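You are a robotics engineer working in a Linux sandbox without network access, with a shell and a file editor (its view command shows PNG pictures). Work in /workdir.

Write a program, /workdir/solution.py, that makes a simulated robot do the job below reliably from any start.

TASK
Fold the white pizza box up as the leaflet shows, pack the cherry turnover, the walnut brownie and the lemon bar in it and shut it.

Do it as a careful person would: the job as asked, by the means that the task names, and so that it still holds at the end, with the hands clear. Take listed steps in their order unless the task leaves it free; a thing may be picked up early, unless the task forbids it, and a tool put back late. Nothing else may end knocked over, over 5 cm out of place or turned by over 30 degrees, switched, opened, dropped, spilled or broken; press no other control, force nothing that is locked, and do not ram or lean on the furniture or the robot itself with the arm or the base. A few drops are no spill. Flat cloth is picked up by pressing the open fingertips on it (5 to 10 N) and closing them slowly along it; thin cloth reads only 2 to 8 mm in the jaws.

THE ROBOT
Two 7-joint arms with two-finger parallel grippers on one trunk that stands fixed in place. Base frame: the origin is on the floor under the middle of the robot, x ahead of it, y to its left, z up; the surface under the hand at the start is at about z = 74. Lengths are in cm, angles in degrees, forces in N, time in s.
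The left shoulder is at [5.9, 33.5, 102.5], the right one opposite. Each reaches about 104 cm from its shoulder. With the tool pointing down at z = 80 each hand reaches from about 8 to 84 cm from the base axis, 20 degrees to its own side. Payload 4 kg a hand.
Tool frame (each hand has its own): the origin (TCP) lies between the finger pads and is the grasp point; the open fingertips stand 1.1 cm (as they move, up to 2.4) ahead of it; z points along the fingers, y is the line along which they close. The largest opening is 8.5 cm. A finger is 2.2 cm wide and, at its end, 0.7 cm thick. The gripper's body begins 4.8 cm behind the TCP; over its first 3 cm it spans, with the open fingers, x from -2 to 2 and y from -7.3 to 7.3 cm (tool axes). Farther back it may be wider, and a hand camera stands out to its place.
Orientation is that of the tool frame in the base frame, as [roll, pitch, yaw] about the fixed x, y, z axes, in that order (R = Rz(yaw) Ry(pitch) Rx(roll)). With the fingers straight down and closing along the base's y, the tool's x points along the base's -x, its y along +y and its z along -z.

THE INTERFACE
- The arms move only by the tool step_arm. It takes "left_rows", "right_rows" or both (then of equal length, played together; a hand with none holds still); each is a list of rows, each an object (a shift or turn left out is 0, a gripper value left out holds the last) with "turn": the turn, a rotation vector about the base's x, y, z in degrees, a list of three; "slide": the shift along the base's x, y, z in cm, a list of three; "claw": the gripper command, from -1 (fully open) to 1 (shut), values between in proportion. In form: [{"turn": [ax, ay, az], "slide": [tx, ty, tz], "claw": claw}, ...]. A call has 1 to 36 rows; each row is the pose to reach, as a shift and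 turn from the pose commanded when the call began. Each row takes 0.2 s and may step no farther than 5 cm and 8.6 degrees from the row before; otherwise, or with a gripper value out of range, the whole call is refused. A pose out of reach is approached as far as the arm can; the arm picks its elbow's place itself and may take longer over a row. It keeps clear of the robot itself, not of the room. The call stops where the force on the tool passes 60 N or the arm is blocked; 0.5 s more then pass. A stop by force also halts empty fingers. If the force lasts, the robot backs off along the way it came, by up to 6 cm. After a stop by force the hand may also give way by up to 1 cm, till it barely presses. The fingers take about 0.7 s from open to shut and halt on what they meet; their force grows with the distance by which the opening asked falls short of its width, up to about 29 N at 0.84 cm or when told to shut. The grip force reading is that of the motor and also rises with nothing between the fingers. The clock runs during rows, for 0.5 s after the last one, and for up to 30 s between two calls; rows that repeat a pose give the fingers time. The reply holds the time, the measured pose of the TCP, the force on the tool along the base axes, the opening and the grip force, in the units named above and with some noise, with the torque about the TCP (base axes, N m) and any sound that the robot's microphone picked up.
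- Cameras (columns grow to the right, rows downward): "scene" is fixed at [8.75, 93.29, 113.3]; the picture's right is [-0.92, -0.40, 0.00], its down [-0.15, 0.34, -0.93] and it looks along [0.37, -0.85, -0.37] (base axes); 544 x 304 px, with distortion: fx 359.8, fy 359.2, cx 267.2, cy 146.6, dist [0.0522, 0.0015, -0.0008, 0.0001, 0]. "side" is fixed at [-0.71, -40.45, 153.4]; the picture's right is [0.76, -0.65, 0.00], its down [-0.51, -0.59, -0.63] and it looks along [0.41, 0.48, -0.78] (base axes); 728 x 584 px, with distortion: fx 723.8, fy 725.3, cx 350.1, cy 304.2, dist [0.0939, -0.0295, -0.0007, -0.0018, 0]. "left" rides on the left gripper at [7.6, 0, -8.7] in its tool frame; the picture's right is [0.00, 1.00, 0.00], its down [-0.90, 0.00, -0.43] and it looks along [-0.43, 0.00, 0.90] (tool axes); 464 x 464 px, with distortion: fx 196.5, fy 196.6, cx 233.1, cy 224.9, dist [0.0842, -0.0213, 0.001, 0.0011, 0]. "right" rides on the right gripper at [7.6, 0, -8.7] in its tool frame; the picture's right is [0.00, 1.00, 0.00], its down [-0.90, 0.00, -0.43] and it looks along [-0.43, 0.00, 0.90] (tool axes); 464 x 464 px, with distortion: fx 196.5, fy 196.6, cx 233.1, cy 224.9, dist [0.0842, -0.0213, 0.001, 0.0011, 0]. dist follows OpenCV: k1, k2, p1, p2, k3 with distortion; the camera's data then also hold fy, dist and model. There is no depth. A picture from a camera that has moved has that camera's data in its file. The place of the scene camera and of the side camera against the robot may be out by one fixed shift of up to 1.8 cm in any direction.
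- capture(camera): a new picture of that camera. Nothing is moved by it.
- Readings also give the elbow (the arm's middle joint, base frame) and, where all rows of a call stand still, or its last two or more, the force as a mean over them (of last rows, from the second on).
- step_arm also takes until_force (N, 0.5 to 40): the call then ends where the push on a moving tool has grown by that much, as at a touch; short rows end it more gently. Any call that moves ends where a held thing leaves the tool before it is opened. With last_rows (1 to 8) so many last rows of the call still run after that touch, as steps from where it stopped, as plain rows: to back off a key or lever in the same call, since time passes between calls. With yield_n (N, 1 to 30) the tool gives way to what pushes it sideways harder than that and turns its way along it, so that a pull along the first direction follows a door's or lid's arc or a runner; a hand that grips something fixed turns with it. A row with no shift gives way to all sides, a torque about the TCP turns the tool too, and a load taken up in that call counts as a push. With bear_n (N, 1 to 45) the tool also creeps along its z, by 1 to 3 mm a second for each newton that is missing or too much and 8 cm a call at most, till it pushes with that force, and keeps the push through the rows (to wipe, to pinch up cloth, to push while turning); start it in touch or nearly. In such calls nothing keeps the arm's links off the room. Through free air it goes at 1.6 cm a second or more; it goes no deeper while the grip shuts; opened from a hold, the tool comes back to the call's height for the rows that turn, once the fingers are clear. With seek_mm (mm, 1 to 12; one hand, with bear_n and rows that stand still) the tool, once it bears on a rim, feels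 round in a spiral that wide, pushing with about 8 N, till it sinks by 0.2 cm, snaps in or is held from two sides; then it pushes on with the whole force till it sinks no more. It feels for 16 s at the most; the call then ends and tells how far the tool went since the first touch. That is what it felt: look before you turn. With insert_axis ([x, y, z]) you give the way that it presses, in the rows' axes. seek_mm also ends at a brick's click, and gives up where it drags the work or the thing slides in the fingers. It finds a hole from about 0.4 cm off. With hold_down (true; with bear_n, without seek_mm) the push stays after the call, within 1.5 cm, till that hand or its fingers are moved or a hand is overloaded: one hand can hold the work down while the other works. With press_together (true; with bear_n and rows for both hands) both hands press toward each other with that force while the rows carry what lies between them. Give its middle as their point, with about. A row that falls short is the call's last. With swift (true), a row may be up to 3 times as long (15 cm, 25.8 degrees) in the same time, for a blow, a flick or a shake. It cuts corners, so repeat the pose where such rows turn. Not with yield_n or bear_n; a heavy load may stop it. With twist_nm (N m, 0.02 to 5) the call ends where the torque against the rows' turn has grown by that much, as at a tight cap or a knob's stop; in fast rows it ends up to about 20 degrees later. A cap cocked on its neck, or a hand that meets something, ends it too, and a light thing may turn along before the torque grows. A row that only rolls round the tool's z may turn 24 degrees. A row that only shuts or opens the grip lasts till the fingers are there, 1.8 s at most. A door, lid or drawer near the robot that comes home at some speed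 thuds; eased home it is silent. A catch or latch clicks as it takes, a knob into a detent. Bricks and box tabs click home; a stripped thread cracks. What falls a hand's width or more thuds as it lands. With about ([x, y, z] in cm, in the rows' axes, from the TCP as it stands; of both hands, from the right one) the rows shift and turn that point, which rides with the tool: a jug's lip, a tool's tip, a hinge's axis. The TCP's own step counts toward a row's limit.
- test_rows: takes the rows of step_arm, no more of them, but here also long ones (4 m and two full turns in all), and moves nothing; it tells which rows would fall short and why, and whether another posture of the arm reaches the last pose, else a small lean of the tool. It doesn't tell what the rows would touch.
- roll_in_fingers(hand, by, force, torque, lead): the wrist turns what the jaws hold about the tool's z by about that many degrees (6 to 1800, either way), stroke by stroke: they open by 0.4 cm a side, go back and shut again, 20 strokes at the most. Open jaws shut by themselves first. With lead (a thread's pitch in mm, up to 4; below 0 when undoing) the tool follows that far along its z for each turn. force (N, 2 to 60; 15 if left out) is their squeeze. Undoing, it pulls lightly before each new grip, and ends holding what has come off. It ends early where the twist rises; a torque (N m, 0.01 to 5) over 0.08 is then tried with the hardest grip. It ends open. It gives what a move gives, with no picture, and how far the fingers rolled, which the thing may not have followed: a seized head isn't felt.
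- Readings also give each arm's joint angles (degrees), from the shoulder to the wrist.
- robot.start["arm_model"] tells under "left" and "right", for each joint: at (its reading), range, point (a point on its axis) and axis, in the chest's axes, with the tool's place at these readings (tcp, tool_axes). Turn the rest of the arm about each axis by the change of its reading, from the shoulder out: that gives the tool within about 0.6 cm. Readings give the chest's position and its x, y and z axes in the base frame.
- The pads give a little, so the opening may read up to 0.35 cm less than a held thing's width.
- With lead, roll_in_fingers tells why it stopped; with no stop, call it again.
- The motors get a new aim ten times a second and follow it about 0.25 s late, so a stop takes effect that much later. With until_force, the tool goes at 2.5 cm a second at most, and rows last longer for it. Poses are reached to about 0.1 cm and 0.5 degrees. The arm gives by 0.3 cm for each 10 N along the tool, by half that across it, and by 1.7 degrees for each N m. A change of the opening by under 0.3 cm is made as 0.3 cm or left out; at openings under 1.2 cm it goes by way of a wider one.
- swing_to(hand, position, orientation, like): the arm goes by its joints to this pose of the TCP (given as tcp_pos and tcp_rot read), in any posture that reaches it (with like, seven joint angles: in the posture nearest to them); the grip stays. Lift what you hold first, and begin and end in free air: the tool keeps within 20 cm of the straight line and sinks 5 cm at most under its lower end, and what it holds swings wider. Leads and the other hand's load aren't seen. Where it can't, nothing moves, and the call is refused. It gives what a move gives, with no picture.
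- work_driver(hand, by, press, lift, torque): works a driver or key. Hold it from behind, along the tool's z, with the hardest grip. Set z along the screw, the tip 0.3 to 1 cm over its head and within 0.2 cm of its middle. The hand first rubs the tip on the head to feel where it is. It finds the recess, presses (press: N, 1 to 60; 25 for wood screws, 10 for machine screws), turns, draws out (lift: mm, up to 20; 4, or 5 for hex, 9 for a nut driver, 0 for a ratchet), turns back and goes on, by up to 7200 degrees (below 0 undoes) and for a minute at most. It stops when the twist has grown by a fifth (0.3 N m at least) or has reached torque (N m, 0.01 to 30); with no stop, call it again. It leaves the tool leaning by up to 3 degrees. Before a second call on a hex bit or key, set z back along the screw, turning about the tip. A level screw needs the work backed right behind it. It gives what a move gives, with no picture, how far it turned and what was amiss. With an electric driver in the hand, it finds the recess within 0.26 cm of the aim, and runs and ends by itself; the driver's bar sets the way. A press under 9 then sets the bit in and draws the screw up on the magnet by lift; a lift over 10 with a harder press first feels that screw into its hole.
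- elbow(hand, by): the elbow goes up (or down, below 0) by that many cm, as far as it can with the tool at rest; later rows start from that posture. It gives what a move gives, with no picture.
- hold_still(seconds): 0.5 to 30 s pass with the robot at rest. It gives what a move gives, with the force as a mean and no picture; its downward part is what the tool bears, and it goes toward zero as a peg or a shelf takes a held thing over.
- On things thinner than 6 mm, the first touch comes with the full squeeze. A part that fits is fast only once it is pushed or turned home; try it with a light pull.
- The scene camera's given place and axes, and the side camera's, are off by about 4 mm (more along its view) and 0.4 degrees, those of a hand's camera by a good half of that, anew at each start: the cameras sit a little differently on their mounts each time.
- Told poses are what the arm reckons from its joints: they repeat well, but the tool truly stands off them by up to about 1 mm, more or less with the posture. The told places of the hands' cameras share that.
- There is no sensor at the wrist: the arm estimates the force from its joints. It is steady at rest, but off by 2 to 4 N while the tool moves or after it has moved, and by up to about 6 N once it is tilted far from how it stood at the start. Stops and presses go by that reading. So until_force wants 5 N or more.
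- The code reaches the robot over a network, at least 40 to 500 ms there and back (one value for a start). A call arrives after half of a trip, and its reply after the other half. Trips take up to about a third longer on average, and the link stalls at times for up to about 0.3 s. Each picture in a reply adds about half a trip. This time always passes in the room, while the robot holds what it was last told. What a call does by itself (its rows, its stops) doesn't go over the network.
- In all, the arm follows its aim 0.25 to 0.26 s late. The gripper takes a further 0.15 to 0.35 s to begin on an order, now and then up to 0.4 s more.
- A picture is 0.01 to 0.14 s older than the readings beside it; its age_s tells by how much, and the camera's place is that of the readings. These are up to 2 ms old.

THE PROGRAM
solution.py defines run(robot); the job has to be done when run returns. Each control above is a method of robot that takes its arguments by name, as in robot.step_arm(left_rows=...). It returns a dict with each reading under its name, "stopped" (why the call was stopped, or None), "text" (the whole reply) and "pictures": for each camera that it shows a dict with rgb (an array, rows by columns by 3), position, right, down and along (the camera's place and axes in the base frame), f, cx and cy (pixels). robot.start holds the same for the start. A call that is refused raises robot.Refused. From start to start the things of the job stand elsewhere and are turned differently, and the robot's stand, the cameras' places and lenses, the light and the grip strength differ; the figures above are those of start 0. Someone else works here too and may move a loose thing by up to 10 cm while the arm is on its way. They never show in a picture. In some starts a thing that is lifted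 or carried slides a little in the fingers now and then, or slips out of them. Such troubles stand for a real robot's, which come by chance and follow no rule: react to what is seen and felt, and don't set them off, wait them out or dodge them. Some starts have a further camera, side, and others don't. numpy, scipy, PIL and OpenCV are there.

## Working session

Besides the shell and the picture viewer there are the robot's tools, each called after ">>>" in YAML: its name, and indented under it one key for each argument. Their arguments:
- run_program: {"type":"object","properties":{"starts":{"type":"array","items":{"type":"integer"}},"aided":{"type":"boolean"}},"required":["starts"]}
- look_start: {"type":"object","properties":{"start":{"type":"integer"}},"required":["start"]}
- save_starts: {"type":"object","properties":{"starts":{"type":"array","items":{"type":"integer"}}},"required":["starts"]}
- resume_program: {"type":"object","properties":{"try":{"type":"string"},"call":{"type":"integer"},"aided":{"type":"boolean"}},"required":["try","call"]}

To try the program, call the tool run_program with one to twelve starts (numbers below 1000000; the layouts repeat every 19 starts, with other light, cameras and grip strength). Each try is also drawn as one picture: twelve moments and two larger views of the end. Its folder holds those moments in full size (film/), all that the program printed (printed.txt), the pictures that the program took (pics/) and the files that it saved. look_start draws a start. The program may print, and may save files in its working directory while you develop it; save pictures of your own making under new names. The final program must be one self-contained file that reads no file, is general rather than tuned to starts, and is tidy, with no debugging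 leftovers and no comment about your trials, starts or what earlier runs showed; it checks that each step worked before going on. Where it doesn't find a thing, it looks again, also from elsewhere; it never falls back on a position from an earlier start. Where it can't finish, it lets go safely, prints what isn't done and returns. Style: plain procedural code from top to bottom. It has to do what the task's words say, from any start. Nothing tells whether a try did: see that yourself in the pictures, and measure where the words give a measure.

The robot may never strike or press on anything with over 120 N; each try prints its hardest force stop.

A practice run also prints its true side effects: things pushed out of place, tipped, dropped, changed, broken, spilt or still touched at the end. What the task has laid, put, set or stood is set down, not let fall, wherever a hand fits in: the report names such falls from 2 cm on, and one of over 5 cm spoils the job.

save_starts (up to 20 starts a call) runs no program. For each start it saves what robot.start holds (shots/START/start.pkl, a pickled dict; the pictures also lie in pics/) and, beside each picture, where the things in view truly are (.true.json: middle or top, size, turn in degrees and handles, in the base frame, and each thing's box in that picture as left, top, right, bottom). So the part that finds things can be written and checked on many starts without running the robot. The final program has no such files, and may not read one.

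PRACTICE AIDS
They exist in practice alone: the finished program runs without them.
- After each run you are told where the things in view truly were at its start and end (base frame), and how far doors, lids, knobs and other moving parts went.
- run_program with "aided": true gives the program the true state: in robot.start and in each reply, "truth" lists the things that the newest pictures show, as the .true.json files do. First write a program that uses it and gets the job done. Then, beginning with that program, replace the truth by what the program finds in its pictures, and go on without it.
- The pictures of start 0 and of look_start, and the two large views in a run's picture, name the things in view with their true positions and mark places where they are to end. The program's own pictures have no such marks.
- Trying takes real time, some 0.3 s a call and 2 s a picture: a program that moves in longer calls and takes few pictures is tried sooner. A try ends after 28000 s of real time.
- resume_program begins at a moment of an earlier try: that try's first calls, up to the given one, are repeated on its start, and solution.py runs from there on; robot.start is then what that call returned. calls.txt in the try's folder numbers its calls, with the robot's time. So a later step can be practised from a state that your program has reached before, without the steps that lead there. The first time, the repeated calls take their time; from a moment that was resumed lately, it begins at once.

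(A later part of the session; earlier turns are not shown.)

>>> run_program:
  starts: [16,1,2]
  aided: true

```text
start 16: the program ran to its end; ended at 236 s after 91 calls; force stops 0; side effects: pie box is still touched; picture: runs/032_start16/film.png
truly, at the start (base frame, cm): white pizza box middle [44.9, 13.5, 74.1], turned 0.0 degrees; cherry turnover middle [43.9, -27.5, 75.0], turned 160.0 degrees; white pizza box inside top [44.9, 13.7, 74.3], turned 0.0 degrees; walnut brownie middle [62.3, -9.3, 74.9], turned 40.0 degrees; lemon bar middle [64.5, -24.0, 75.0], turned -130.0 degrees; white pizza box left side middle [33.4, 13.5, 74.1], turned to 0.0 degrees (shut 90.0, open 0.0); white pizza box back wall middle [44.9, 25.6, 74.1], turned to -0.0 degrees (shut 90.0, open 0.0); white pizza box front wall middle [45.0, 1.5, 74.1], turned to -0.0 degrees (shut 90.0, open 0.0); white pizza box right side middle [56.5, 13.6, 74.1], turned to 0.0 degrees (shut 90.0, open 0.0); white pizza box left back ear middle [33.3, 25.5, 74.1], turned to 0.0 degrees (shut 90.0, open 0.0); white pizza box wall top middle [45.0, -1.3, 74.1], turned to -0.0 degrees (shut 90.0, open 0.0); white pizza box left front ear middle [33.5, 1.2, 74.1], turned to -0.0 degrees (shut 90.0, open 0.0); white pizza box right back ear middle [56.4, 25.6, 74.1], turned to 0.0 degrees (shut 90.0, open 0.0); white pizza box right front ear middle [56.6, 1.4, 74.1], turned to -0.0 degrees (shut 90.0, open 0.0); white pizza box inner wall middle [45.1, -4.0, 74.1], turned to 0.0 degrees (shut 90.0, open 0.0); white pizza box lid middle [44.8, 37.2, 74.1], turned to 0.0 degrees (shut 90.0, open 0.0)
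truly, at the end (base frame, cm): white pizza box middle [45.8, 9.2, 74.1], turned 1.0 degrees; cherry turnover middle [43.9, -27.5, 75.0], turned 160.0 degrees; white pizza box inside top [45.8, 9.4, 74.3], turned 1.0 degrees; walnut brownie middle [62.3, -9.3, 74.9], turned 40.0 degrees; lemon bar middle [64.5, -24.0, 75.0], turned -130.0 degrees; white pizza box left side middle [36.6, 9.1, 76.6], turned to 89.8 degrees (shut 90.0, open 0.0); white pizza box right side middle [55.0, 9.3, 76.6], turned to 87.6 degrees (shut 90.0, open 0.0); white pizza box front wall middle [45.9, -2.9, 74.2], turned to 0.0 degrees (shut 90.0, open 0.0); white pizza box left front ear middle [35.4, -2.8, 76.5], turned to -27.0 degrees (shut 90.0, open 0.0); white pizza box back wall middle [45.7, 21.3, 74.1], turned to 0.1 degrees (shut 90.0, open 0.0); white pizza box left back ear middle [35.3, 20.8, 76.5], turned to -27.0 degrees (shut 90.0, open 0.0); white pizza box wall top middle [45.9, -5.6, 74.2], turned to -0.0 degrees (shut 90.0, open 0.0); white pizza box right front ear middle [55.8, -2.9, 76.5], turned to -13.3 degrees (shut 90.0, open 0.0); white pizza box right back ear middle [55.5, 21.2, 76.5], turned to -13.3 degrees (shut 90.0, open 0.0); white pizza box inner wall middle [45.9, -8.3, 74.2], turned to -0.0 degrees (shut 90.0, open 0.0); white pizza box lid middle [45.6, 32.8, 74.2], turned to -0.1 degrees (shut 90.0, open 0.0)
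truly, parts that move: white pizza box left side turns from 90 (shut) to 0 (open) degrees: 0 at the start, 0 to 152.1 on the way, 89.8 at the end; white pizza box back wall turns from 90 (shut) to 0 (open) degrees: -0 at the start, -0 to 0.2 on the way, 0.1 at the end; white pizza box front wall turns from 90 (shut) to 0 (open) degrees: -0 at the start, -0 to -0 on the way, 0 at the end; white pizza box right side turns from 90 (shut) to 0 (open) degrees: 0 at the start, 0 to 146.6 on the way, 87.6 at the end; white pizza box left back ear turns from 90 (shut) to 0 (open) degrees: 0 at the start, -50.3 to 0 on the way, -27 at the end; white pizza box wall top turns from 90 (shut) to 0 (open) degrees: -0 at the start, -0 to -0 on the way, -0 at the end; white pizza box left front ear turns from 90 (shut) to 0 (open) degrees: -0 at the start, -50.3 to -0 on the way, -27 at the end; white pizza box right back ear turns from 90 (shut) to 0 (open) degrees: 0 at the start, -27.9 to 0.1 on the way, -13.3 at the end
== 0 finding the blank t=1.1
   look l t=11 [44.83 13.47  0.42] err [-0.07 -0.03  0.18] moved 0.4 171/0.67,171/0.67 
   look l t=16 [44.99 13.44  0.33] err [ 0.09 -0.06  0.09] moved 0.2 114/0.81 
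   look l t=21 [45.17 13.59  0.42] err [0.27 0.09 0.18] moved 0.2 182/0.76,182/0.76 
   look r t=32 [45.   13.19  0.62] err [ 0.1  -0.31  0.62] moved 0.5 135/0.68,137/0.69 
   look r t=37 [45.07 13.49  0.37] err [ 0.17 -0.01  0.37] moved 0.4 87/0.71,87/0.71 
   look r t=42 [44.89 13.63  0.47] err [-0.01  0.13  0.47] moved 0.3 144/0.71,144/0.71 
   calibrated err [ 0.04 -0.05  0.35] {'left': array([-0.1 ,  0.01,  0.2 , -0.15,  0.19,  0.  ]), 'right': array([ 0.09, -0.08,  0.03, -0.21, -0.36, -0.  ])}
== 1 folding the near side t=47.9
   look l t=52 [44.97 13.5   0.36] err [0.07 0.   0.11] moved 0.1 103/0.79,103/0.79 
   press l [-0.2  0.9 32.6] [ 0.7  -0.12  1.95] [3.95 0.01 0.36]
   look r t=67 [44.92 13.47  0.29] err [ 0.02 -0.13  0.05] moved 0.1 58/0.72,58/0.72 
   lift [32.93  0.14  0.85] held 1.02
   look r t=123 [45.05 13.56  0.44] err [0.05 0.06 0.19] moved 0.2 74/1.28 LBE=-27 LFE=-27 LS=91
== 2 folding the far side t=127.2
   place [46.  9.  0.] edge 31.5
   look r t=139 [44.92 13.41 -0.21] err [ 0.02 -0.19 -0.21] moved 0.3 78/1.15 LBE=-27 LFE=-27 LS=91
   look r t=153 [46.01  9.01 -0.23] err [ 0.01 -0.09 -0.23] moved 0.1 83/1.20 LBE=-27 LFE=-27 LS=90
   look r t=163 [46.04  8.96  0.44] err [ 0.04 -0.14  0.44] moved 0.3 107/0.64,107/0.64 LBE=-27 LFE=-27 LS=90
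   press r [ 0.4 -0.9 34.7] [0.42 0.67 2.22] [-4.   -0.08  0.45]
   look l t=179 [46.04  9.04  0.28] err [ 0.04 -0.16  0.04] moved 0.1 87/0.99 LBE=-27 LFE=-27 LS=90
   lift [32.93 -0.18  0.99] held 0.66
   look l t=235 [41.81  2.47  0.23] err [-3.99 -6.73 -0.26] moved 7.8 28/0.29,49/0.54 LBE=-27 LFE=-27 LS=90 RBE=-13 RFE=-13 RS=88
!! While folding the far side: the box has slid from under the hand. t=235 ['fold_far_side', 'fold_panel', 'hover']
   peek t=235 [45.8, 9.2, 74.1] 1.0 LBE=-27 LFE=-27 LS=90 RBE=-13 RFE=-13 RS=88 []
Not done

start 1: the program ran to its end; ended at 560 s after 226 calls; force stops 0; side effects: pie box lid is still touched; picture: runs/032_start1/film.png
truly, at the start (base frame, cm): white pizza box middle [34.6, 7.1, 74.1], turned 7.0 degrees; cherry turnover middle [38.0, -21.1, 75.0], turned 106.0 degrees; white pizza box inside top [34.6, 7.3, 74.3], turned 7.0 degrees; walnut brownie middle [61.3, -6.0, 74.9], turned 180.0 degrees; lemon bar middle [48.1, -19.4, 75.0], turned -24.0 degrees; box leaflet middle [67.7, 21.9, 87.3], turned -87.0 degrees; white pizza box right back ear middle [44.7, 20.4, 74.1], turned to 0.0 degrees (shut 90.0, open 0.0); white pizza box right side middle [46.1, 8.5, 74.1], turned to 0.0 degrees (shut 90.0, open 0.0); white pizza box right lid wing middle [42.3, 32.2, 74.1], turned to 0.0 degrees (shut 90.0, open 0.0); white pizza box back wall middle [33.2, 19.1, 74.1], turned to -0.0 degrees (shut 90.0, open 0.0); white pizza box lid middle [31.8, 30.6, 74.1], turned to 0.0 degrees (shut 90.0, open 0.0); white pizza box right front ear middle [47.5, -3.7, 74.1], turned to -0.0 degrees (shut 90.0, open 0.0); white pizza box inner wall middle [36.7, -10.3, 74.1], turned to 0.0 degrees (shut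 90.0, open 0.0); white pizza box wall top middle [36.4, -7.6, 74.1], turned to -0.0 degrees (shut 90.0, open 0.0); white pizza box front wall middle [36.0, -4.9, 74.1], turned to -0.0 degrees (shut 90.0, open 0.0); white pizza box left back ear middle [21.7, 17.7, 74.1], turned to 0.0 degrees (shut 90.0, open 0.0)
truly, at the end (base frame, cm): white pizza box middle [42.9, 7.9, 74.2], turned 0.0 degrees; cherry turnover middle [38.0, -21.1, 75.0], turned 106.0 degrees; white pizza box inside top [42.9, 8.1, 74.3], turned 0.0 degrees; walnut brownie middle [61.3, -6.0, 74.9], turned 180.0 degrees; lemon bar middle [48.1, -19.4, 75.0], turned -24.0 degrees; white pizza box lid middle [42.9, 31.5, 74.1], turned to 0.1 degrees (shut 90.0, open 0.0); white pizza box left lid wing middle [32.4, 31.8, 74.1], turned to 0.1 degrees (shut 90.0, open 0.0); white pizza box right lid wing middle [53.5, 31.8, 74.1], turned to 0.2 degrees (shut 90.0, open 0.0); white pizza box lid flap middle [42.9, 42.6, 74.1], turned to 0.1 degrees (shut 90.0, open 0.0); white pizza box back wall middle [42.9, 20.0, 74.1], turned to -0.1 degrees (shut 90.0, open 0.0); white pizza box right back ear middle [49.4, 17.0, 76.5], turned to 94.5 degrees (shut 90.0, open 0.0); white pizza box left back ear middle [36.5, 17.0, 76.5], turned to 95.3 degrees (shut 90.0, open 0.0); box leaflet middle [67.7, 21.9, 87.3], turned -87.0 degrees; white pizza box right side middle [52.1, 7.9, 76.6], turned to 90.3 degrees (shut 90.0, open 0.0); white pizza box left side middle [33.8, 7.9, 76.6], turned to 90.2 degrees (shut 90.0, open 0.0); white pizza box inner wall middle [42.9, -1.1, 76.6], turned to 86.3 degrees (shut 90.0, open 0.0)
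truly, parts that move: white pizza box right back ear turns from 90 (shut) to 0 (open) degrees: 0 at the start, -54.7 to 159.5 on the way, 94.5 at the end; white pizza box right side turns from 90 (shut) to 0 (open) degrees: 0 at the start, 0 to 153.4 on the way, 90.3 at the end; white pizza box right lid wing turns from 90 (shut) to 0 (open) degrees: 0 at the start, 0 to 0.2 on the way, 0.2 at the end; white pizza box back wall turns from 90 (shut) to 0 (open) degrees: -0 at the start, -0.3 to 0.4 on the way, -0.1 at the end; white pizza box lid turns from 90 (shut) to 0 (open) degrees: 0 at the start, -0.4 to 0.1 on the way, 0.1 at the end; white pizza box right front ear turns from 90 (shut) to 0 (open) degrees: -0 at the start, -54.8 to 141 on the way, 89.6 at the end; white pizza box inner wall turns from 90 (shut) to 0 (open) degrees: 0 at the start, 0 to 118.5 on the way, 86.3 at the end; white pizza box wall top turns from 90 (shut) to 0 (open) degrees: -0 at the start, -0 to 94.6 on the way, 92.9 at the end
E=-25 LFE=-25 LS=90 RBE=-30 RFE=-30 RS=91
   look l t=311 [42.01  9.23  0.27] err [0.01 0.13 0.27] moved 0.2 81/0.94 LBE=96 LFE=-25 LS=83 RBE=-30 RFE=-30 RS=91
   look l t=336 [42.02  9.35  0.49] err [0.02 0.25 0.24] moved 0.2 119/0.80,118/0.79 LBE=95 LFE=-25 LS=83 RBE=95 RFE=-30 RS=84
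== 4 folding the front ears t=339.9
   look l t=345 [41.99  9.27  0.29] err [-0.01  0.17  0.05] moved 0.1 121/1.13 LBE=95 LFE=-25 LS=83 RBE=95 RFE=-30 RS=84
   press l [-0.1 -1.3 32.7] [0.45 0.   1.41] [0.07 4.99 0.6 ]
   look r t=358 [42.03  8.94 -0.09] err [ 0.03 -0.16 -0.33] moved 0.4 49/0.66,49/0.66 LBE=95 LFE=-25 LS=83 RBE=95 RFE=-30 RS=84
   look r t=385 [42.02  9.16  0.52] err [0.02 0.06 0.28] moved 0.4 76/0.85 LBE=95 LFE=82 LS=86 RBE=95 RFE=-30 RS=84
   look r t=410 [42.06  9.14  0.22] err [ 0.06  0.04 -0.02] moved 0.2 133/0.96 LBE=95 LFE=82 LS=86 RBE=95 RFE=83 RS=87
== 5 raising the front wall t=412.2
   look r t=414 [42.07  9.    0.23] err [ 0.07 -0.1  -0.01] moved 0.1 78/0.96 LBE=95 LFE=82 LS=86 RBE=95 RFE=83 RS=87
   lift [29.42 -0.01  0.7 ] held 0.43
   look r t=445 [42.06  9.37  0.06] err [ 0.06  0.27 -0.18] moved 0.4 67/1.20 FW=49 LBE=95 LFE=84 LS=87 RBE=95 RFE=84 RS=87 WT=35
== 6 locking the front wall t=446.9
   >> t=482 heard: click, click
   press l [ 2.5 -2.1 44.4] [ 0.83 -0.54  2.82] [ 6.95 -9.16  5.27]
   look r t=497 [42.14  9.45  0.14] err [0.14 0.05 0.14] moved 0.1 136/1.14 FW=89 IW=86 LBE=95 LFE=90 LS=90 RBE=94 RFE=90 RS=90 WT=93
== 7 folding the near wing t=499.0
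   place [43.  8.  0.] edge 21.5
   look r t=508 [42.06  9.44 -0.06] err [ 0.06  0.04 -0.06] moved 0.1 92/1.37 FW=89 IW=86 LBE=95 LFE=90 LS=90 RBE=94 RFE=90 RS=90 WT=93
   look r t=523 [43.02  7.97 -0.02] err [ 0.02  0.07 -0.02] moved 0.0 89/1.35 FW=89 IW=86 LBE=95 LFE=90 LS=90 RBE=94 RFE=90 RS=90 WT=93
   look r t=535 [43.04  8.06  0.19] err [0.04 0.16 0.19] moved 0.1 103/1.00 LBE=95 LS=90 RBE=94 RS=90 WT=93
   press r [-1.9 -0.8 27.8] [0.56 0.89 2.81] [ 2.48 24.45  0.42]
   look l t=555 [42.83  7.89 -0.31] err [-0.07 -0.01 -0.31] moved 0.4 103/1.02 IW=86 LBE=95 LS=90 RBE=94 RS=90
   >> t=559 left hand out of reach, approached as far as the arm can: row 13 (row 13: joint 4 at its end (1 is at the shoulder); short by 0.6 cm and 0.0 degrees)
!! While folding the near wing: the left hand could not go on (out of reach). t=559 ['fold_near_wing', 'fold_panel', 'raise_panel', 'lift_edge', 'lift_edge', 'lower', 'go']
   peek t=559 [42.9, 7.9, 74.2] 0.0 IW=86 LBE=95 LS=90 RBE=94 RS=90 []
Not done

start 2: the program ran to its end; ended at 858 s after 336 calls; force stops 0; side effects: none; picture: runs/032_start2/film.png
truly, at the start (base frame, cm): white pizza box middle [58.9, 25.8, 74.1], turned 25.0 degrees; cherry turnover middle [41.6, -15.9, 75.0], turned -150.0 degrees; white pizza box inside top [58.8, 26.0, 74.3], turned 25.0 degrees; walnut brownie middle [54.9, -23.3, 74.9], turned -125.0 degrees; lemon bar middle [56.2, -2.3, 75.0], turned 88.0 degrees; white pizza box left side middle [48.4, 21.0, 74.1], turned to 0.0 degrees (shut 90.0, open 0.0); white pizza box left back ear middle [43.3, 31.9, 74.1], turned to 0.0 degrees (shut 90.0, open 0.0); white pizza box back wall middle [53.8, 36.8, 74.1], turned to -0.0 degrees (shut 90.0, open 0.0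); white pizza box left front ear middle [53.5, 9.9, 74.1], turned to -0.0 degrees (shut 90.0, open 0.0); white pizza box left lid wing middle [39.2, 43.1, 74.1], turned to 0.0 degrees (shut 90.0, open 0.0); white pizza box front wall middle [63.9, 14.9, 74.1], turned to -0.0 degrees (shut 90.0, open 0.0); white pizza box lid middle [48.9, 47.3, 74.1], turned to 0.0 degrees (shut 90.0, open 0.0); white pizza box right side middle [69.4, 30.7, 74.1], turned to 0.0 degrees (shut 90.0, open 0.0); white pizza box right back ear middle [64.3, 41.6, 74.1], turned to 0.0 degrees (shut 90.0, open 0.0); white pizza box wall top middle [65.1, 12.4, 74.1], turned to -0.0 degrees (shut 90.0, open 0.0); white pizza box inner wall middle [66.2, 9.9, 74.1], turned to 0.0 degrees (shut 90.0, open 0.0)
truly, at the end (base frame, cm): white pizza box middle [47.0, 14.0, 74.2], turned 0.0 degrees; cherry turnover middle [41.6, -15.9, 75.0], turned -150.0 degrees; white pizza box inside top [47.0, 14.2, 74.3], turned 0.0 degrees; walnut brownie middle [54.9, -23.3, 74.9], turned -125.0 degrees; lemon bar middle [56.2, -2.3, 75.0], turned 88.0 degrees; white pizza box wall top middle [47.1, 4.6, 79.0], turned to 90.0 degrees (shut 90.0, open 0.0); white pizza box front wall middle [47.1, 4.3, 76.6], turned to 89.4 degrees (shut 90.0, open 0.0); white pizza box inner wall middle [47.1, 5.0, 76.6], turned to 89.1 degrees (shut 90.0, open 0.0); white pizza box lid flap middle [46.8, 47.0, 76.1], turned to 81.2 degrees (shut 90.0, open 0.0); white pizza box left side middle [37.8, 13.9, 76.6], turned to 89.6 degrees (shut 90.0, open 0.0); white pizza box left lid wing middle [38.0, 37.9, 76.0], turned to 85.9 degrees (shut 90.0, open 0.0); white pizza box right side middle [56.2, 14.0, 76.6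], turned to 89.3 degrees (shut 90.0, open 0.0); white pizza box left back ear middle [40.5, 23.1, 76.6], turned to 94.3 degrees (shut 90.0, open 0.0); white pizza box lid middle [46.8, 37.6, 74.1], turned to 0.0 degrees (shut 90.0, open 0.0); white pizza box right lid wing middle [55.6, 38.0, 76.0], turned to 88.3 degrees (shut 90.0, open 0.0); white pizza box right back ear middle [53.4, 23.2, 76.6], turned to 92.8 degrees (shut 90.0, open 0.0)
truly, parts that move: white pizza box left side turns from 90 (shut) to 0 (open) degrees: 0 at the start, 0 to 146.5 on the way, 89.6 at the end; white pizza box left back ear turns from 90 (shut) to 0 (open) degrees: 0 at the start, -27.9 to 159.7 on the way, 94.3 at the end; white pizza box back wall turns from 90 (shut) to 0 (open) degrees: -0 at the start, -0.7 to 0.4 on the way, -0.1 at the end; white pizza box left front ear turns from 90 (shut) to 0 (open) degrees: -0 at the start, -27.9 to 139.3 on the way, 89.6 at the end; white pizza box left lid wing turns from 90 (shut) to 0 (open) degrees: 0 at the start, 0 to 144 on the way, 85.9 at the end; white pizza box front wall turns from 90 (shut) to 0 (open) degrees: -0 at the start, -0 to 91.8 on the way, 89.4 at the end; white pizza box lid turns from 90 (shut) to 0 (open) degrees: 0 at the start, -0.4 to 0.2 on the way, 0 at the end; white pizza box right side turns from 90 (shut) to 0 (open) degrees: 0 at the start, 0 to 146.7 on the way, 89.3 at the end
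  look l t=572 [46.98 14.17 -0.12] err [-0.02  0.17 -0.12] moved 0.0 95/0.98 IW=89 LBE=94 LS=90 RBE=93 RS=90 WT=90
   lift [35.97  0.11  1.05] held 0.80
   look l t=624 [47.27 14.18 -0.37] err [0.07 0.18 0.11] moved 0.4 93/1.01 IW=89 LBE=94 LLW=86 LS=90 RBE=93 RS=89 WT=90
== 8 folding the far wing t=628.2
   place None edge 31.5
   look r t=644 [47.37 14.01 -0.23] err [0.17 0.11 0.25] moved 0.2 131/1.02 IW=89 LBE=94 LLW=86 LS=90 RBE=93 RS=89 WT=90
   press r [-0.3 -0.6 26. ] [0.6  0.83 2.82] [-2.48 24.54  0.47]
   look l t=662 [47.48 13.88  0.37] err [ 0.28 -0.02  0.85] moved 0.3 93/1.26 IW=89 LBE=94 LFE=90 LLW=86 LS=90 RBE=93 RS=89
   lift None held -0.02
   look l t=680 [47.19 14.    1.05] err [ 0.29 -0.    1.05] moved 0.6 86/0.97 IW=89 LBE=94 LFE=90 LLW=86 LS=90 RBE=93 RLW=7 RS=89
   lift [35.97 -0.3   0.91] held 0.73
   look l t=732 [47.18 14.08  0.86] err [ 0.28 -0.02  0.86] moved 0.1 85/1.44 IW=89 LBE=94 LFE=90 LLW=86 LS=90 RBE=93 RLW=88 RS=89
== 9 folding the flap t=735.8
   look r t=741 [47.07 14.09  0.39] err [ 0.17 -0.01  0.39] moved 0.2 131/1.12 IW=89 LBE=94 LLW=86 LS=90 RBE=93 RLW=88 RS=89 WT=90
   press r [-1.9  0.4 27.5] [0.58 0.84 2.82] [ 0.01 19.53  0.38]
   look l t=756 [47.04 14.18  0.51] err [0.14 0.08 0.51] moved 0.1 74/1.03 IW=89 LBE=94 LLW=86 LS=90 RBE=93 RLW=88 RS=89 WT=90
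   lift [34.7  -0.03  0.94] held 0.84
   look l t=807 [47.11 14.06  0.8 ] err [0.11 0.06 0.56] moved 0.2 95/1.32 IW=89 LBE=94 LLW=86 LS=90 LF=81 RBE=93 RLW=88 RS=89 WT=90
== 10 packing the cherry turnover t=811.0
   see cherry turnover [ 41.68 -15.92 210.01] true ([41.6, -15.9, 75.0], -150.0, 0) ['32/1.00']
   see cherry turnover None true ([41.6, -15.9, 75.0], -150.0, 0) ['33/0.97']
   see cherry turnover [ 41.71 -15.9  209.74] true ([41.6, -15.9, 75.0], -150.0, 0) ['32/1.00']
   see cherry turnover None true ([41.6, -15.9, 75.0], -150.0, 0) ['32/0.94']
   see cherry turnover None true ([41.6, -15.9, 75.0], -150.0, 0) ['32/1.00']
   see cherry turnover None true ([41.6, -15.9, 75.0], -150.0, 0) ['34/1.00']
   see cherry turnover None true ([41.6, -15.9, 75.0], -150.0, 0) ['24/0.96']
   see cherry turnover None true ([41.6, -15.9, 75.0], -150.0, 0) ['17/0.59']
   see cherry turnover None true ([41.6, -15.9, 75.0], -150.0, 0) ['34/1.00']
!! While packing the cherry turnover: the cherry turnover is not to be seen. t=857 ['<lambda>', 'pack', 'find_pastry']
   peek t=857 [47.0, 14.0, 74.2] 0.0 FW=89 IW=89 LBE=94 LFE=90 LLW=86 LS=90 LF=81 RFE=90 RS=89 WT=90 []
Not done
```

```bash
cd /workdir && wc -l dev/*.py && cat dev/p1_*.py dev/p2_*.py dev/p3_*.py
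```

```text
    27 dev/e1.py
    21 dev/e10.py
    22 dev/e11.py
    19 dev/e12.py
    37 dev/e13.py
    19 dev/e14.py
     8 dev/e15.py
    39 dev/e2.py
    18 dev/e3.py
    11 dev/e4.py
    20 dev/e5.py
     8 dev/e6.py
    19 dev/e7.py
    14 dev/e8.py
    19 dev/e9.py
    26 dev/fitk.py
    80 dev/harness.py
    97 dev/lib0.py
   222 dev/lib1.py
   299 dev/lib2.py
    15 dev/mk.py
    44 dev/p1_head.py
    62 dev/p2_model.py
   152 dev/p3_see.py
   156 dev/p4_move.py
   143 dev/p5_find.py
   292 dev/p6_fold.py
   123 dev/p7_pack.py
    49 dev/p8_run.py
     9 dev/summ.py
    18 dev/t1.py
    28 dev/util.py
  2116 total
"""Fold the pizza box, pack the three pastries in it and shut it.

Lengths are in cm, angles in degrees. Most places are given in the box frame: its origin is on the
table under the middle of the box's floor, y runs from the front wall to the lid, z is up, and +x is
the side farther from the robot.
"""
import cv2
import numpy as np
from scipy.optimize import least_squares
from scipy.spatial.transform import Rotation

X, Y, Z = np.eye(3)
TABLE = 74.0
CARD = 0.14          # half the card's thickness
CELL = 0.5           # cell of the table maps
MAP_X, MAP_Y = np.arange(5, 100, CELL), np.arange(-60, 85, CELL)
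S = {}               # what the program knows: the robot, its aims, the box's pose and creases


class Failed(Exception):
    pass


def unit(v):
    return np.asarray(v, float) / np.linalg.norm(v)


def rot(axis, angle):
    return Rotation.from_rotvec(unit(axis) * np.radians(angle)).as_matrix()


def turn_between(R0, R1):
    return np.degrees(Rotation.from_matrix(R1 @ R0.T).as_rotvec())


def turned(by, R):
    return Rotation.from_rotvec(np.radians(by)).as_matrix() @ R


def placed(points, place):
    """Points of a thing's own frame in the base frame, for a place (x, y, yaw) on the table."""
    return np.asarray(points, float) @ rot(Z, place[2]).T + [place[0], place[1], TABLE]


# ---------------------------------------------------------------- shapes

def both_ways(half):
    return half + [(-x, y) for x, y in reversed(half)]


# The blank's panels: the panel it hangs on, a point on its crease, its outward way and its outline.
PANELS = {
    "floor": (None, (0, 0), Y, both_ways([(9.15, -9.65), (9.15, 9.67)])),
    "front": ("floor", (0, -9.65), -Y, both_ways([(9.25, -9.65), (9.25, -14.45)])),
    "rim": ("front", (0, -14.45), -Y, both_ways([(8.9, -14.45), (8.9, -15.11)])),
    "inner": ("rim", (0, -15.11), -Y, both_ways([(8.9, -15.11), (8.55, -19.6), (6.8, -19.8)])),
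    "back": ("floor", (0, 9.67), Y, both_ways([(9.15, 9.67), (9.15, 14.48)])),
    "lid": ("back", (0, 14.48), Y, both_ways([(8.85, 14.48), (8.85, 32.8)])),
    "flap": ("lid", (0, 32.8), Y, both_ways([(8.3, 32.8), (7.2, 36.7)])),
}
SIDE = {-1: "near ", 1: "far "}
for sign, side in SIDE.items():
    for part, parent, crease, out, outline in (
            ("side", "floor", (9.15, 0), sign * X, [(9.15, -9.3), (13.97, -9.3), (13.97, 9.3), (9.15, 9.3)]),
            ("front ear", side + "side", (0, -9.3), -Y,
             [(9.4, -9.3), (13.85, -9.3), (13.85, -13.2), (12.8, -15.15), (9.4, -15.15)]),
            ("back ear", side + "side", (0, 9.3), Y, [(9.4, 9.3), (13.85, 9.3), (13.85, 13), (12.8, 14.8), (9.4, 14.8)]),
            ("wing", "lid", (8.7, 0), sign * X,
             [(8.7, 15.2), (9, 15.2), (10.5, 15.9), (11.8, 17.6), (12.82, 19.5), (12.82, 30.6), (8.9, 32.1)])):
        PANELS[side + part] = (parent, (sign * crease[0], crease[1]), out, [(sign * x, y) for x, y in outline])


def slab(outline, low, high):
    return np.array([(x, y, z) for x, y in outline for z in (low, high)], float)


def bar(length, width, height):
    return slab(both_ways([(length / 2, -width / 2), (length / 2, width / 2)]), 0, height)


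TURNOVER = np.vstack([slab(both_ways([(4.6, -1.9), (4.5, -1.1), (3.9, 0.15), (2.9, 1.1), (1.5, 1.72), (0.4, 1.9)]), 0, 0.6),
                      slab(both_ways([(2.2, -0.9), (1.2, 0.3)]), 1.5, 2.0)])
# The pastries: the solid (x is its length), the opening that holds it gently and its place in the box.
PASTRIES = {
    "cherry turnover": (TURNOVER, 3.6, (0, -3.6, 0)),
    "walnut brownie": (bar(7.5, 4.2, 1.9), 4.05, (3.4, 3.3, 90)),
    "lemon bar": (bar(8.0, 4.0, 2.0), 3.85, (-3.4, 3.3, 90)),
}


def on_panel(name, points, creases):
    """Where points of the flat blank that ride on this panel are, with the creases at these angles."""
    points = np.asarray(points, float)
    while name != "floor":
        parent, crease, out, _ = PANELS[name]
        pivot = np.r_[crease, CARD]
        points = (points - pivot) @ rot(np.cross(out, Z), creases.get(name, 0)).T + pivot
        name = parent
    return points


def box_solids(changed=None):
    creases = {**S["creases"], **(changed or {})}
    return [on_panel(name, slab(panel[3], 0, 2 * CARD), creases) for name, panel in PANELS.items()]


# ---------------------------------------------------------------- seeing

def view_of(picture, camera):
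    """A picture with its pixels sorted: the table is told from all else by its green tint."""
    rgb = cv2.GaussianBlur(picture["rgb"].astype(np.float32), (0, 0), 0.7)
    red, green, _ = rgb.transpose(2, 0, 1)
    tint = (green - red) / (green + red + 10)
    greenish = (tint > 0.07) & (green > 60)
    table_tint, table_light = (np.median(v[greenish]) if greenish.any() else usual
                               for v, usual in ((tint, 0.14), (green, 160)))
    light = rgb.max(axis=2) / table_light
    table = (tint > table_tint - 0.07) & (light > 0.35)
    brown = tint < table_tint - 0.235
    gripper = (light < 0.45) & ~table & ~brown
    return dict(picture, camera=camera, tint=tint, light=light, table=table, brown=brown, gripper=gripper,
                axes=np.array([picture["right"], picture["down"], picture["along"]], float).T)


def in_camera(view, points):
    mount = S["mount"].get(view["camera"], np.zeros(6))
    seen = (np.asarray(points, float) - view["position"]) @ view["axes"]
    return turned(mount[3:], np.eye(3)).T.dot((seen - mount[:3]).reshape(-1, 3).T).T.reshape(seen.shape)


def pixels(view, points):
    seen = in_camera(view, points)
    depth = np.maximum(seen[..., 2], 1e-3)
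    x, y = np.clip(seen[..., 0] / depth, -3, 3), np.clip(seen[..., 1] / depth, -3, 3)
    k1, k2, p1, p2, k3 = view.get("dist", np.zeros(5))
    r2 = np.minimum(x * x + y * y, 2.5)
    grow = 1 + r2 * (k1 + r2 * (k2 + r2 * k3))
    return np.stack([view["f"] * (x * grow + 2 * p1 * x * y + p2 * (r2 + 2 * x * x)) + view["cx"],
                     view.get("fy", view["f"]) * (y * grow + 2 * p2 * x * y + p1 * (r2 + 2 * y * y)) + view["cy"]], -1)


def sample(image, at, outside=0.0):
    at = at.astype(np.float32)
    return cv2.remap(image.astype(np.float32), at[..., 0], at[..., 1], cv2.INTER_LINEAR, borderValue=outside)


def table_map(view, image, height=0.0):
    """A picture's values laid out over the table."""
    grid = np.stack(np.meshgrid(MAP_X, MAP_Y, [TABLE + height], indexing="ij"), -1)[:, :, 0]
    return sample(image, pixels(view, grid))


def shadows(view, solids, place, height=0.0):
    """Each solid's corners, as seen from the camera against the table (or a level above it)."""
    eye = np.array(view["position"], float)
    for solid in solids:
        rays = placed(solid, place) - eye
        yield (eye + rays * ((TABLE + height - eye[2]) / np.minimum(rays[:, 2:], -1.0)))[:, :2].astype(np.float32)


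def cover(view, solids, place, height=0.0):
    """The cells of the table map that these solids hide."""
    mask = np.zeros((len(MAP_X), len(MAP_Y)), np.uint8)
    for shadow in shadows(view, solids, place, height):
        corners = (cv2.convexHull(shadow)[:, 0] - [MAP_X[0], MAP_Y[0]]) / CELL
        cv2.fillConvexPoly(mask, np.round(16 * corners[:, ::-1]).astype(np.int32), 1, shift=4)
    return mask


def grown(mask, by):
    size = 2 * int(round(abs(by) / CELL)) + 1
    disc = cv2.getStructuringElement(cv2.MORPH_ELLIPSE, (size, size))
    return (cv2.dilate if by > 0 else cv2.erode)(mask.astype(np.uint8), disc)


def search(view, evidence, solids, near, yaws, band, height=0.0):
    """The place where the solids' outline best has evidence (+1) inside and table (-1) around it."""
    best = (-np.inf, None)
    for yaw in yaws:
        mask = cover(view, solids, (near[0], near[1], yaw), height)
        pattern = 2.0 * mask - grown(mask, band) - grown(mask, -band)
        rows, columns = np.nonzero(pattern)
        anchor = np.array([(columns.min() + columns.max()) // 2, (rows.min() + rows.max()) // 2])
        pattern = pattern[rows.min():rows.max() + 1, columns.min():columns.max() + 1]
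        score = cv2.filter2D(evidence.astype(np.float32), -1, pattern / np.abs(pattern).sum(),
                             anchor=(int(anchor[0] - columns.min()), int(anchor[1] - rows.min())),
                             borderType=cv2.BORDER_CONSTANT)
        _, top, _, where = cv2.minMaxLoc(score)
        if top > best[0]:
            best = (top, np.r_[near[:2] + CELL * (where - anchor)[::-1], yaw])
    return best


def outline(view, solids, place):
    """Points on the solids' outline in this view (in their own frame), and the outward ways in the picture."""
    flat = list(shadows(view, solids, place))
    rings = [cv2.convexHull(shadow, returnPoints=False)[:, 0] for shadow in flat]
    points, onward = [], []
    for k, (solid, ring) in enumerate(zip(solids, rings)):
        others = [flat[j][rings[j]] for j in range(len(solids)) if j != k]
        for a, b in zip(ring, np.roll(ring, -1)):
            count = int(np.linalg.norm(solid[b] - solid[a]) / 0.6)
            way = flat[k][b] - flat[k][a]
            for part in (np.arange(count) + 0.5) / max(count, 1):
                beside = flat[k][a] + part * way + 0.5 * unit([way[1], -way[0]])
                if all(cv2.pointPolygonTest(other, tuple(beside), True) < -0.4 for other in others):
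                    points.append(solid[a] + part * (solid[b] - solid[a]))
                    onward.append(points[-1] + 0.1 * unit(solid[b] - solid[a]))
    along = pixels(view, placed(onward, place)) - pixels(view, placed(points, place))
    along /= np.linalg.norm(along, axis=1, keepdims=True) + 1e-9
    return np.array(points), np.c_[-along[:, 1], along[:, 0]]


def edges(view, solids, place, reach):
    """For points of the outline, where the picture turns into table within reach; and how many were in sight."""
    points, outward = outline(view, solids, place)
    at = pixels(view, placed(points, place))
    span = np.clip(reach * view["f"] / in_camera(view, placed(points, place))[:, 2], 2, 24)
    steps = np.arange(-28, 28.1, 0.5)
    rays = at[:, None] + steps[:, None] * outward[:, None]
    tint, table, hidden = sample(view["tint"], rays), sample(view["table"], rays), sample(view["gripper"], rays, 1.0)
    rise = tint[:, 10:] - tint[:, :-10]
    clean = (table[:, 10:] > 0.9) & (table[:, :-10] < 0.1) & (hidden[:, :-10] < 0.1) & (rise > 0.06)
    slope = np.where(clean & (np.abs(steps[5:-5]) <= span[:, None]), tint[:, 6:-4] - tint[:, 4:-6], 0)
    rows, peak = np.arange(len(points)), slope.argmax(axis=1)
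    around = tint[rows[:, None], peak[:, None] + np.arange(11)]
    shares = np.clip((around - around[:, :1]) / np.maximum(around[:, -1:] - around[:, :1], 1e-3), 0, 1)
    offset = steps[peak + 5] + 0.5 * (5.5 - shares.sum(axis=1))
    found = slope[rows, peak] > 0
    in_sight = hidden[:, 50:63].max(axis=1) < 0.1
    return (view, points[found], outward[found], (at + offset[:, None] * outward)[found]), in_sight.sum()


def misses(matches, place):
    """How far the outline lies off the edges found, in units of what is to be expected."""
    view, points, outward, at = matches
    off = np.sum((pixels(view, placed(points, place)) - at) * outward, axis=1)
    scale = view["f"] / in_camera(view, placed(points, place))[:, 2]
    return off / np.hypot(0.4, scale * (0.04 + 0.04 * points[:, 2]))


def fit(view, solids, place):
    """The place refined on the picture's edges, the count of points that agree and their share."""
    guess = place = np.array(place, float)
    for reach in (1.6, 0.9, 0.5):
        matches, in_sight = edges(view, solids, place, reach)
        if len(matches[1]) < 8:
            return guess, 0, 0.0
        place = least_squares(lambda p: np.r_[misses(matches, p), (p - guess) / [1, 1, 4]], place,
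                              loss="soft_l1" if reach > 1 else "cauchy", x_scale=[1, 1, 3]).x
    agree = np.sum(np.abs(misses(matches, place)) < 2.5)
    return place, agree, agree / max(in_sight, 1)


def card_evidence(view):
    return table_map(view, 1.0 * (~view["table"] & (view["light"] > 0.7)) - view["table"])
```

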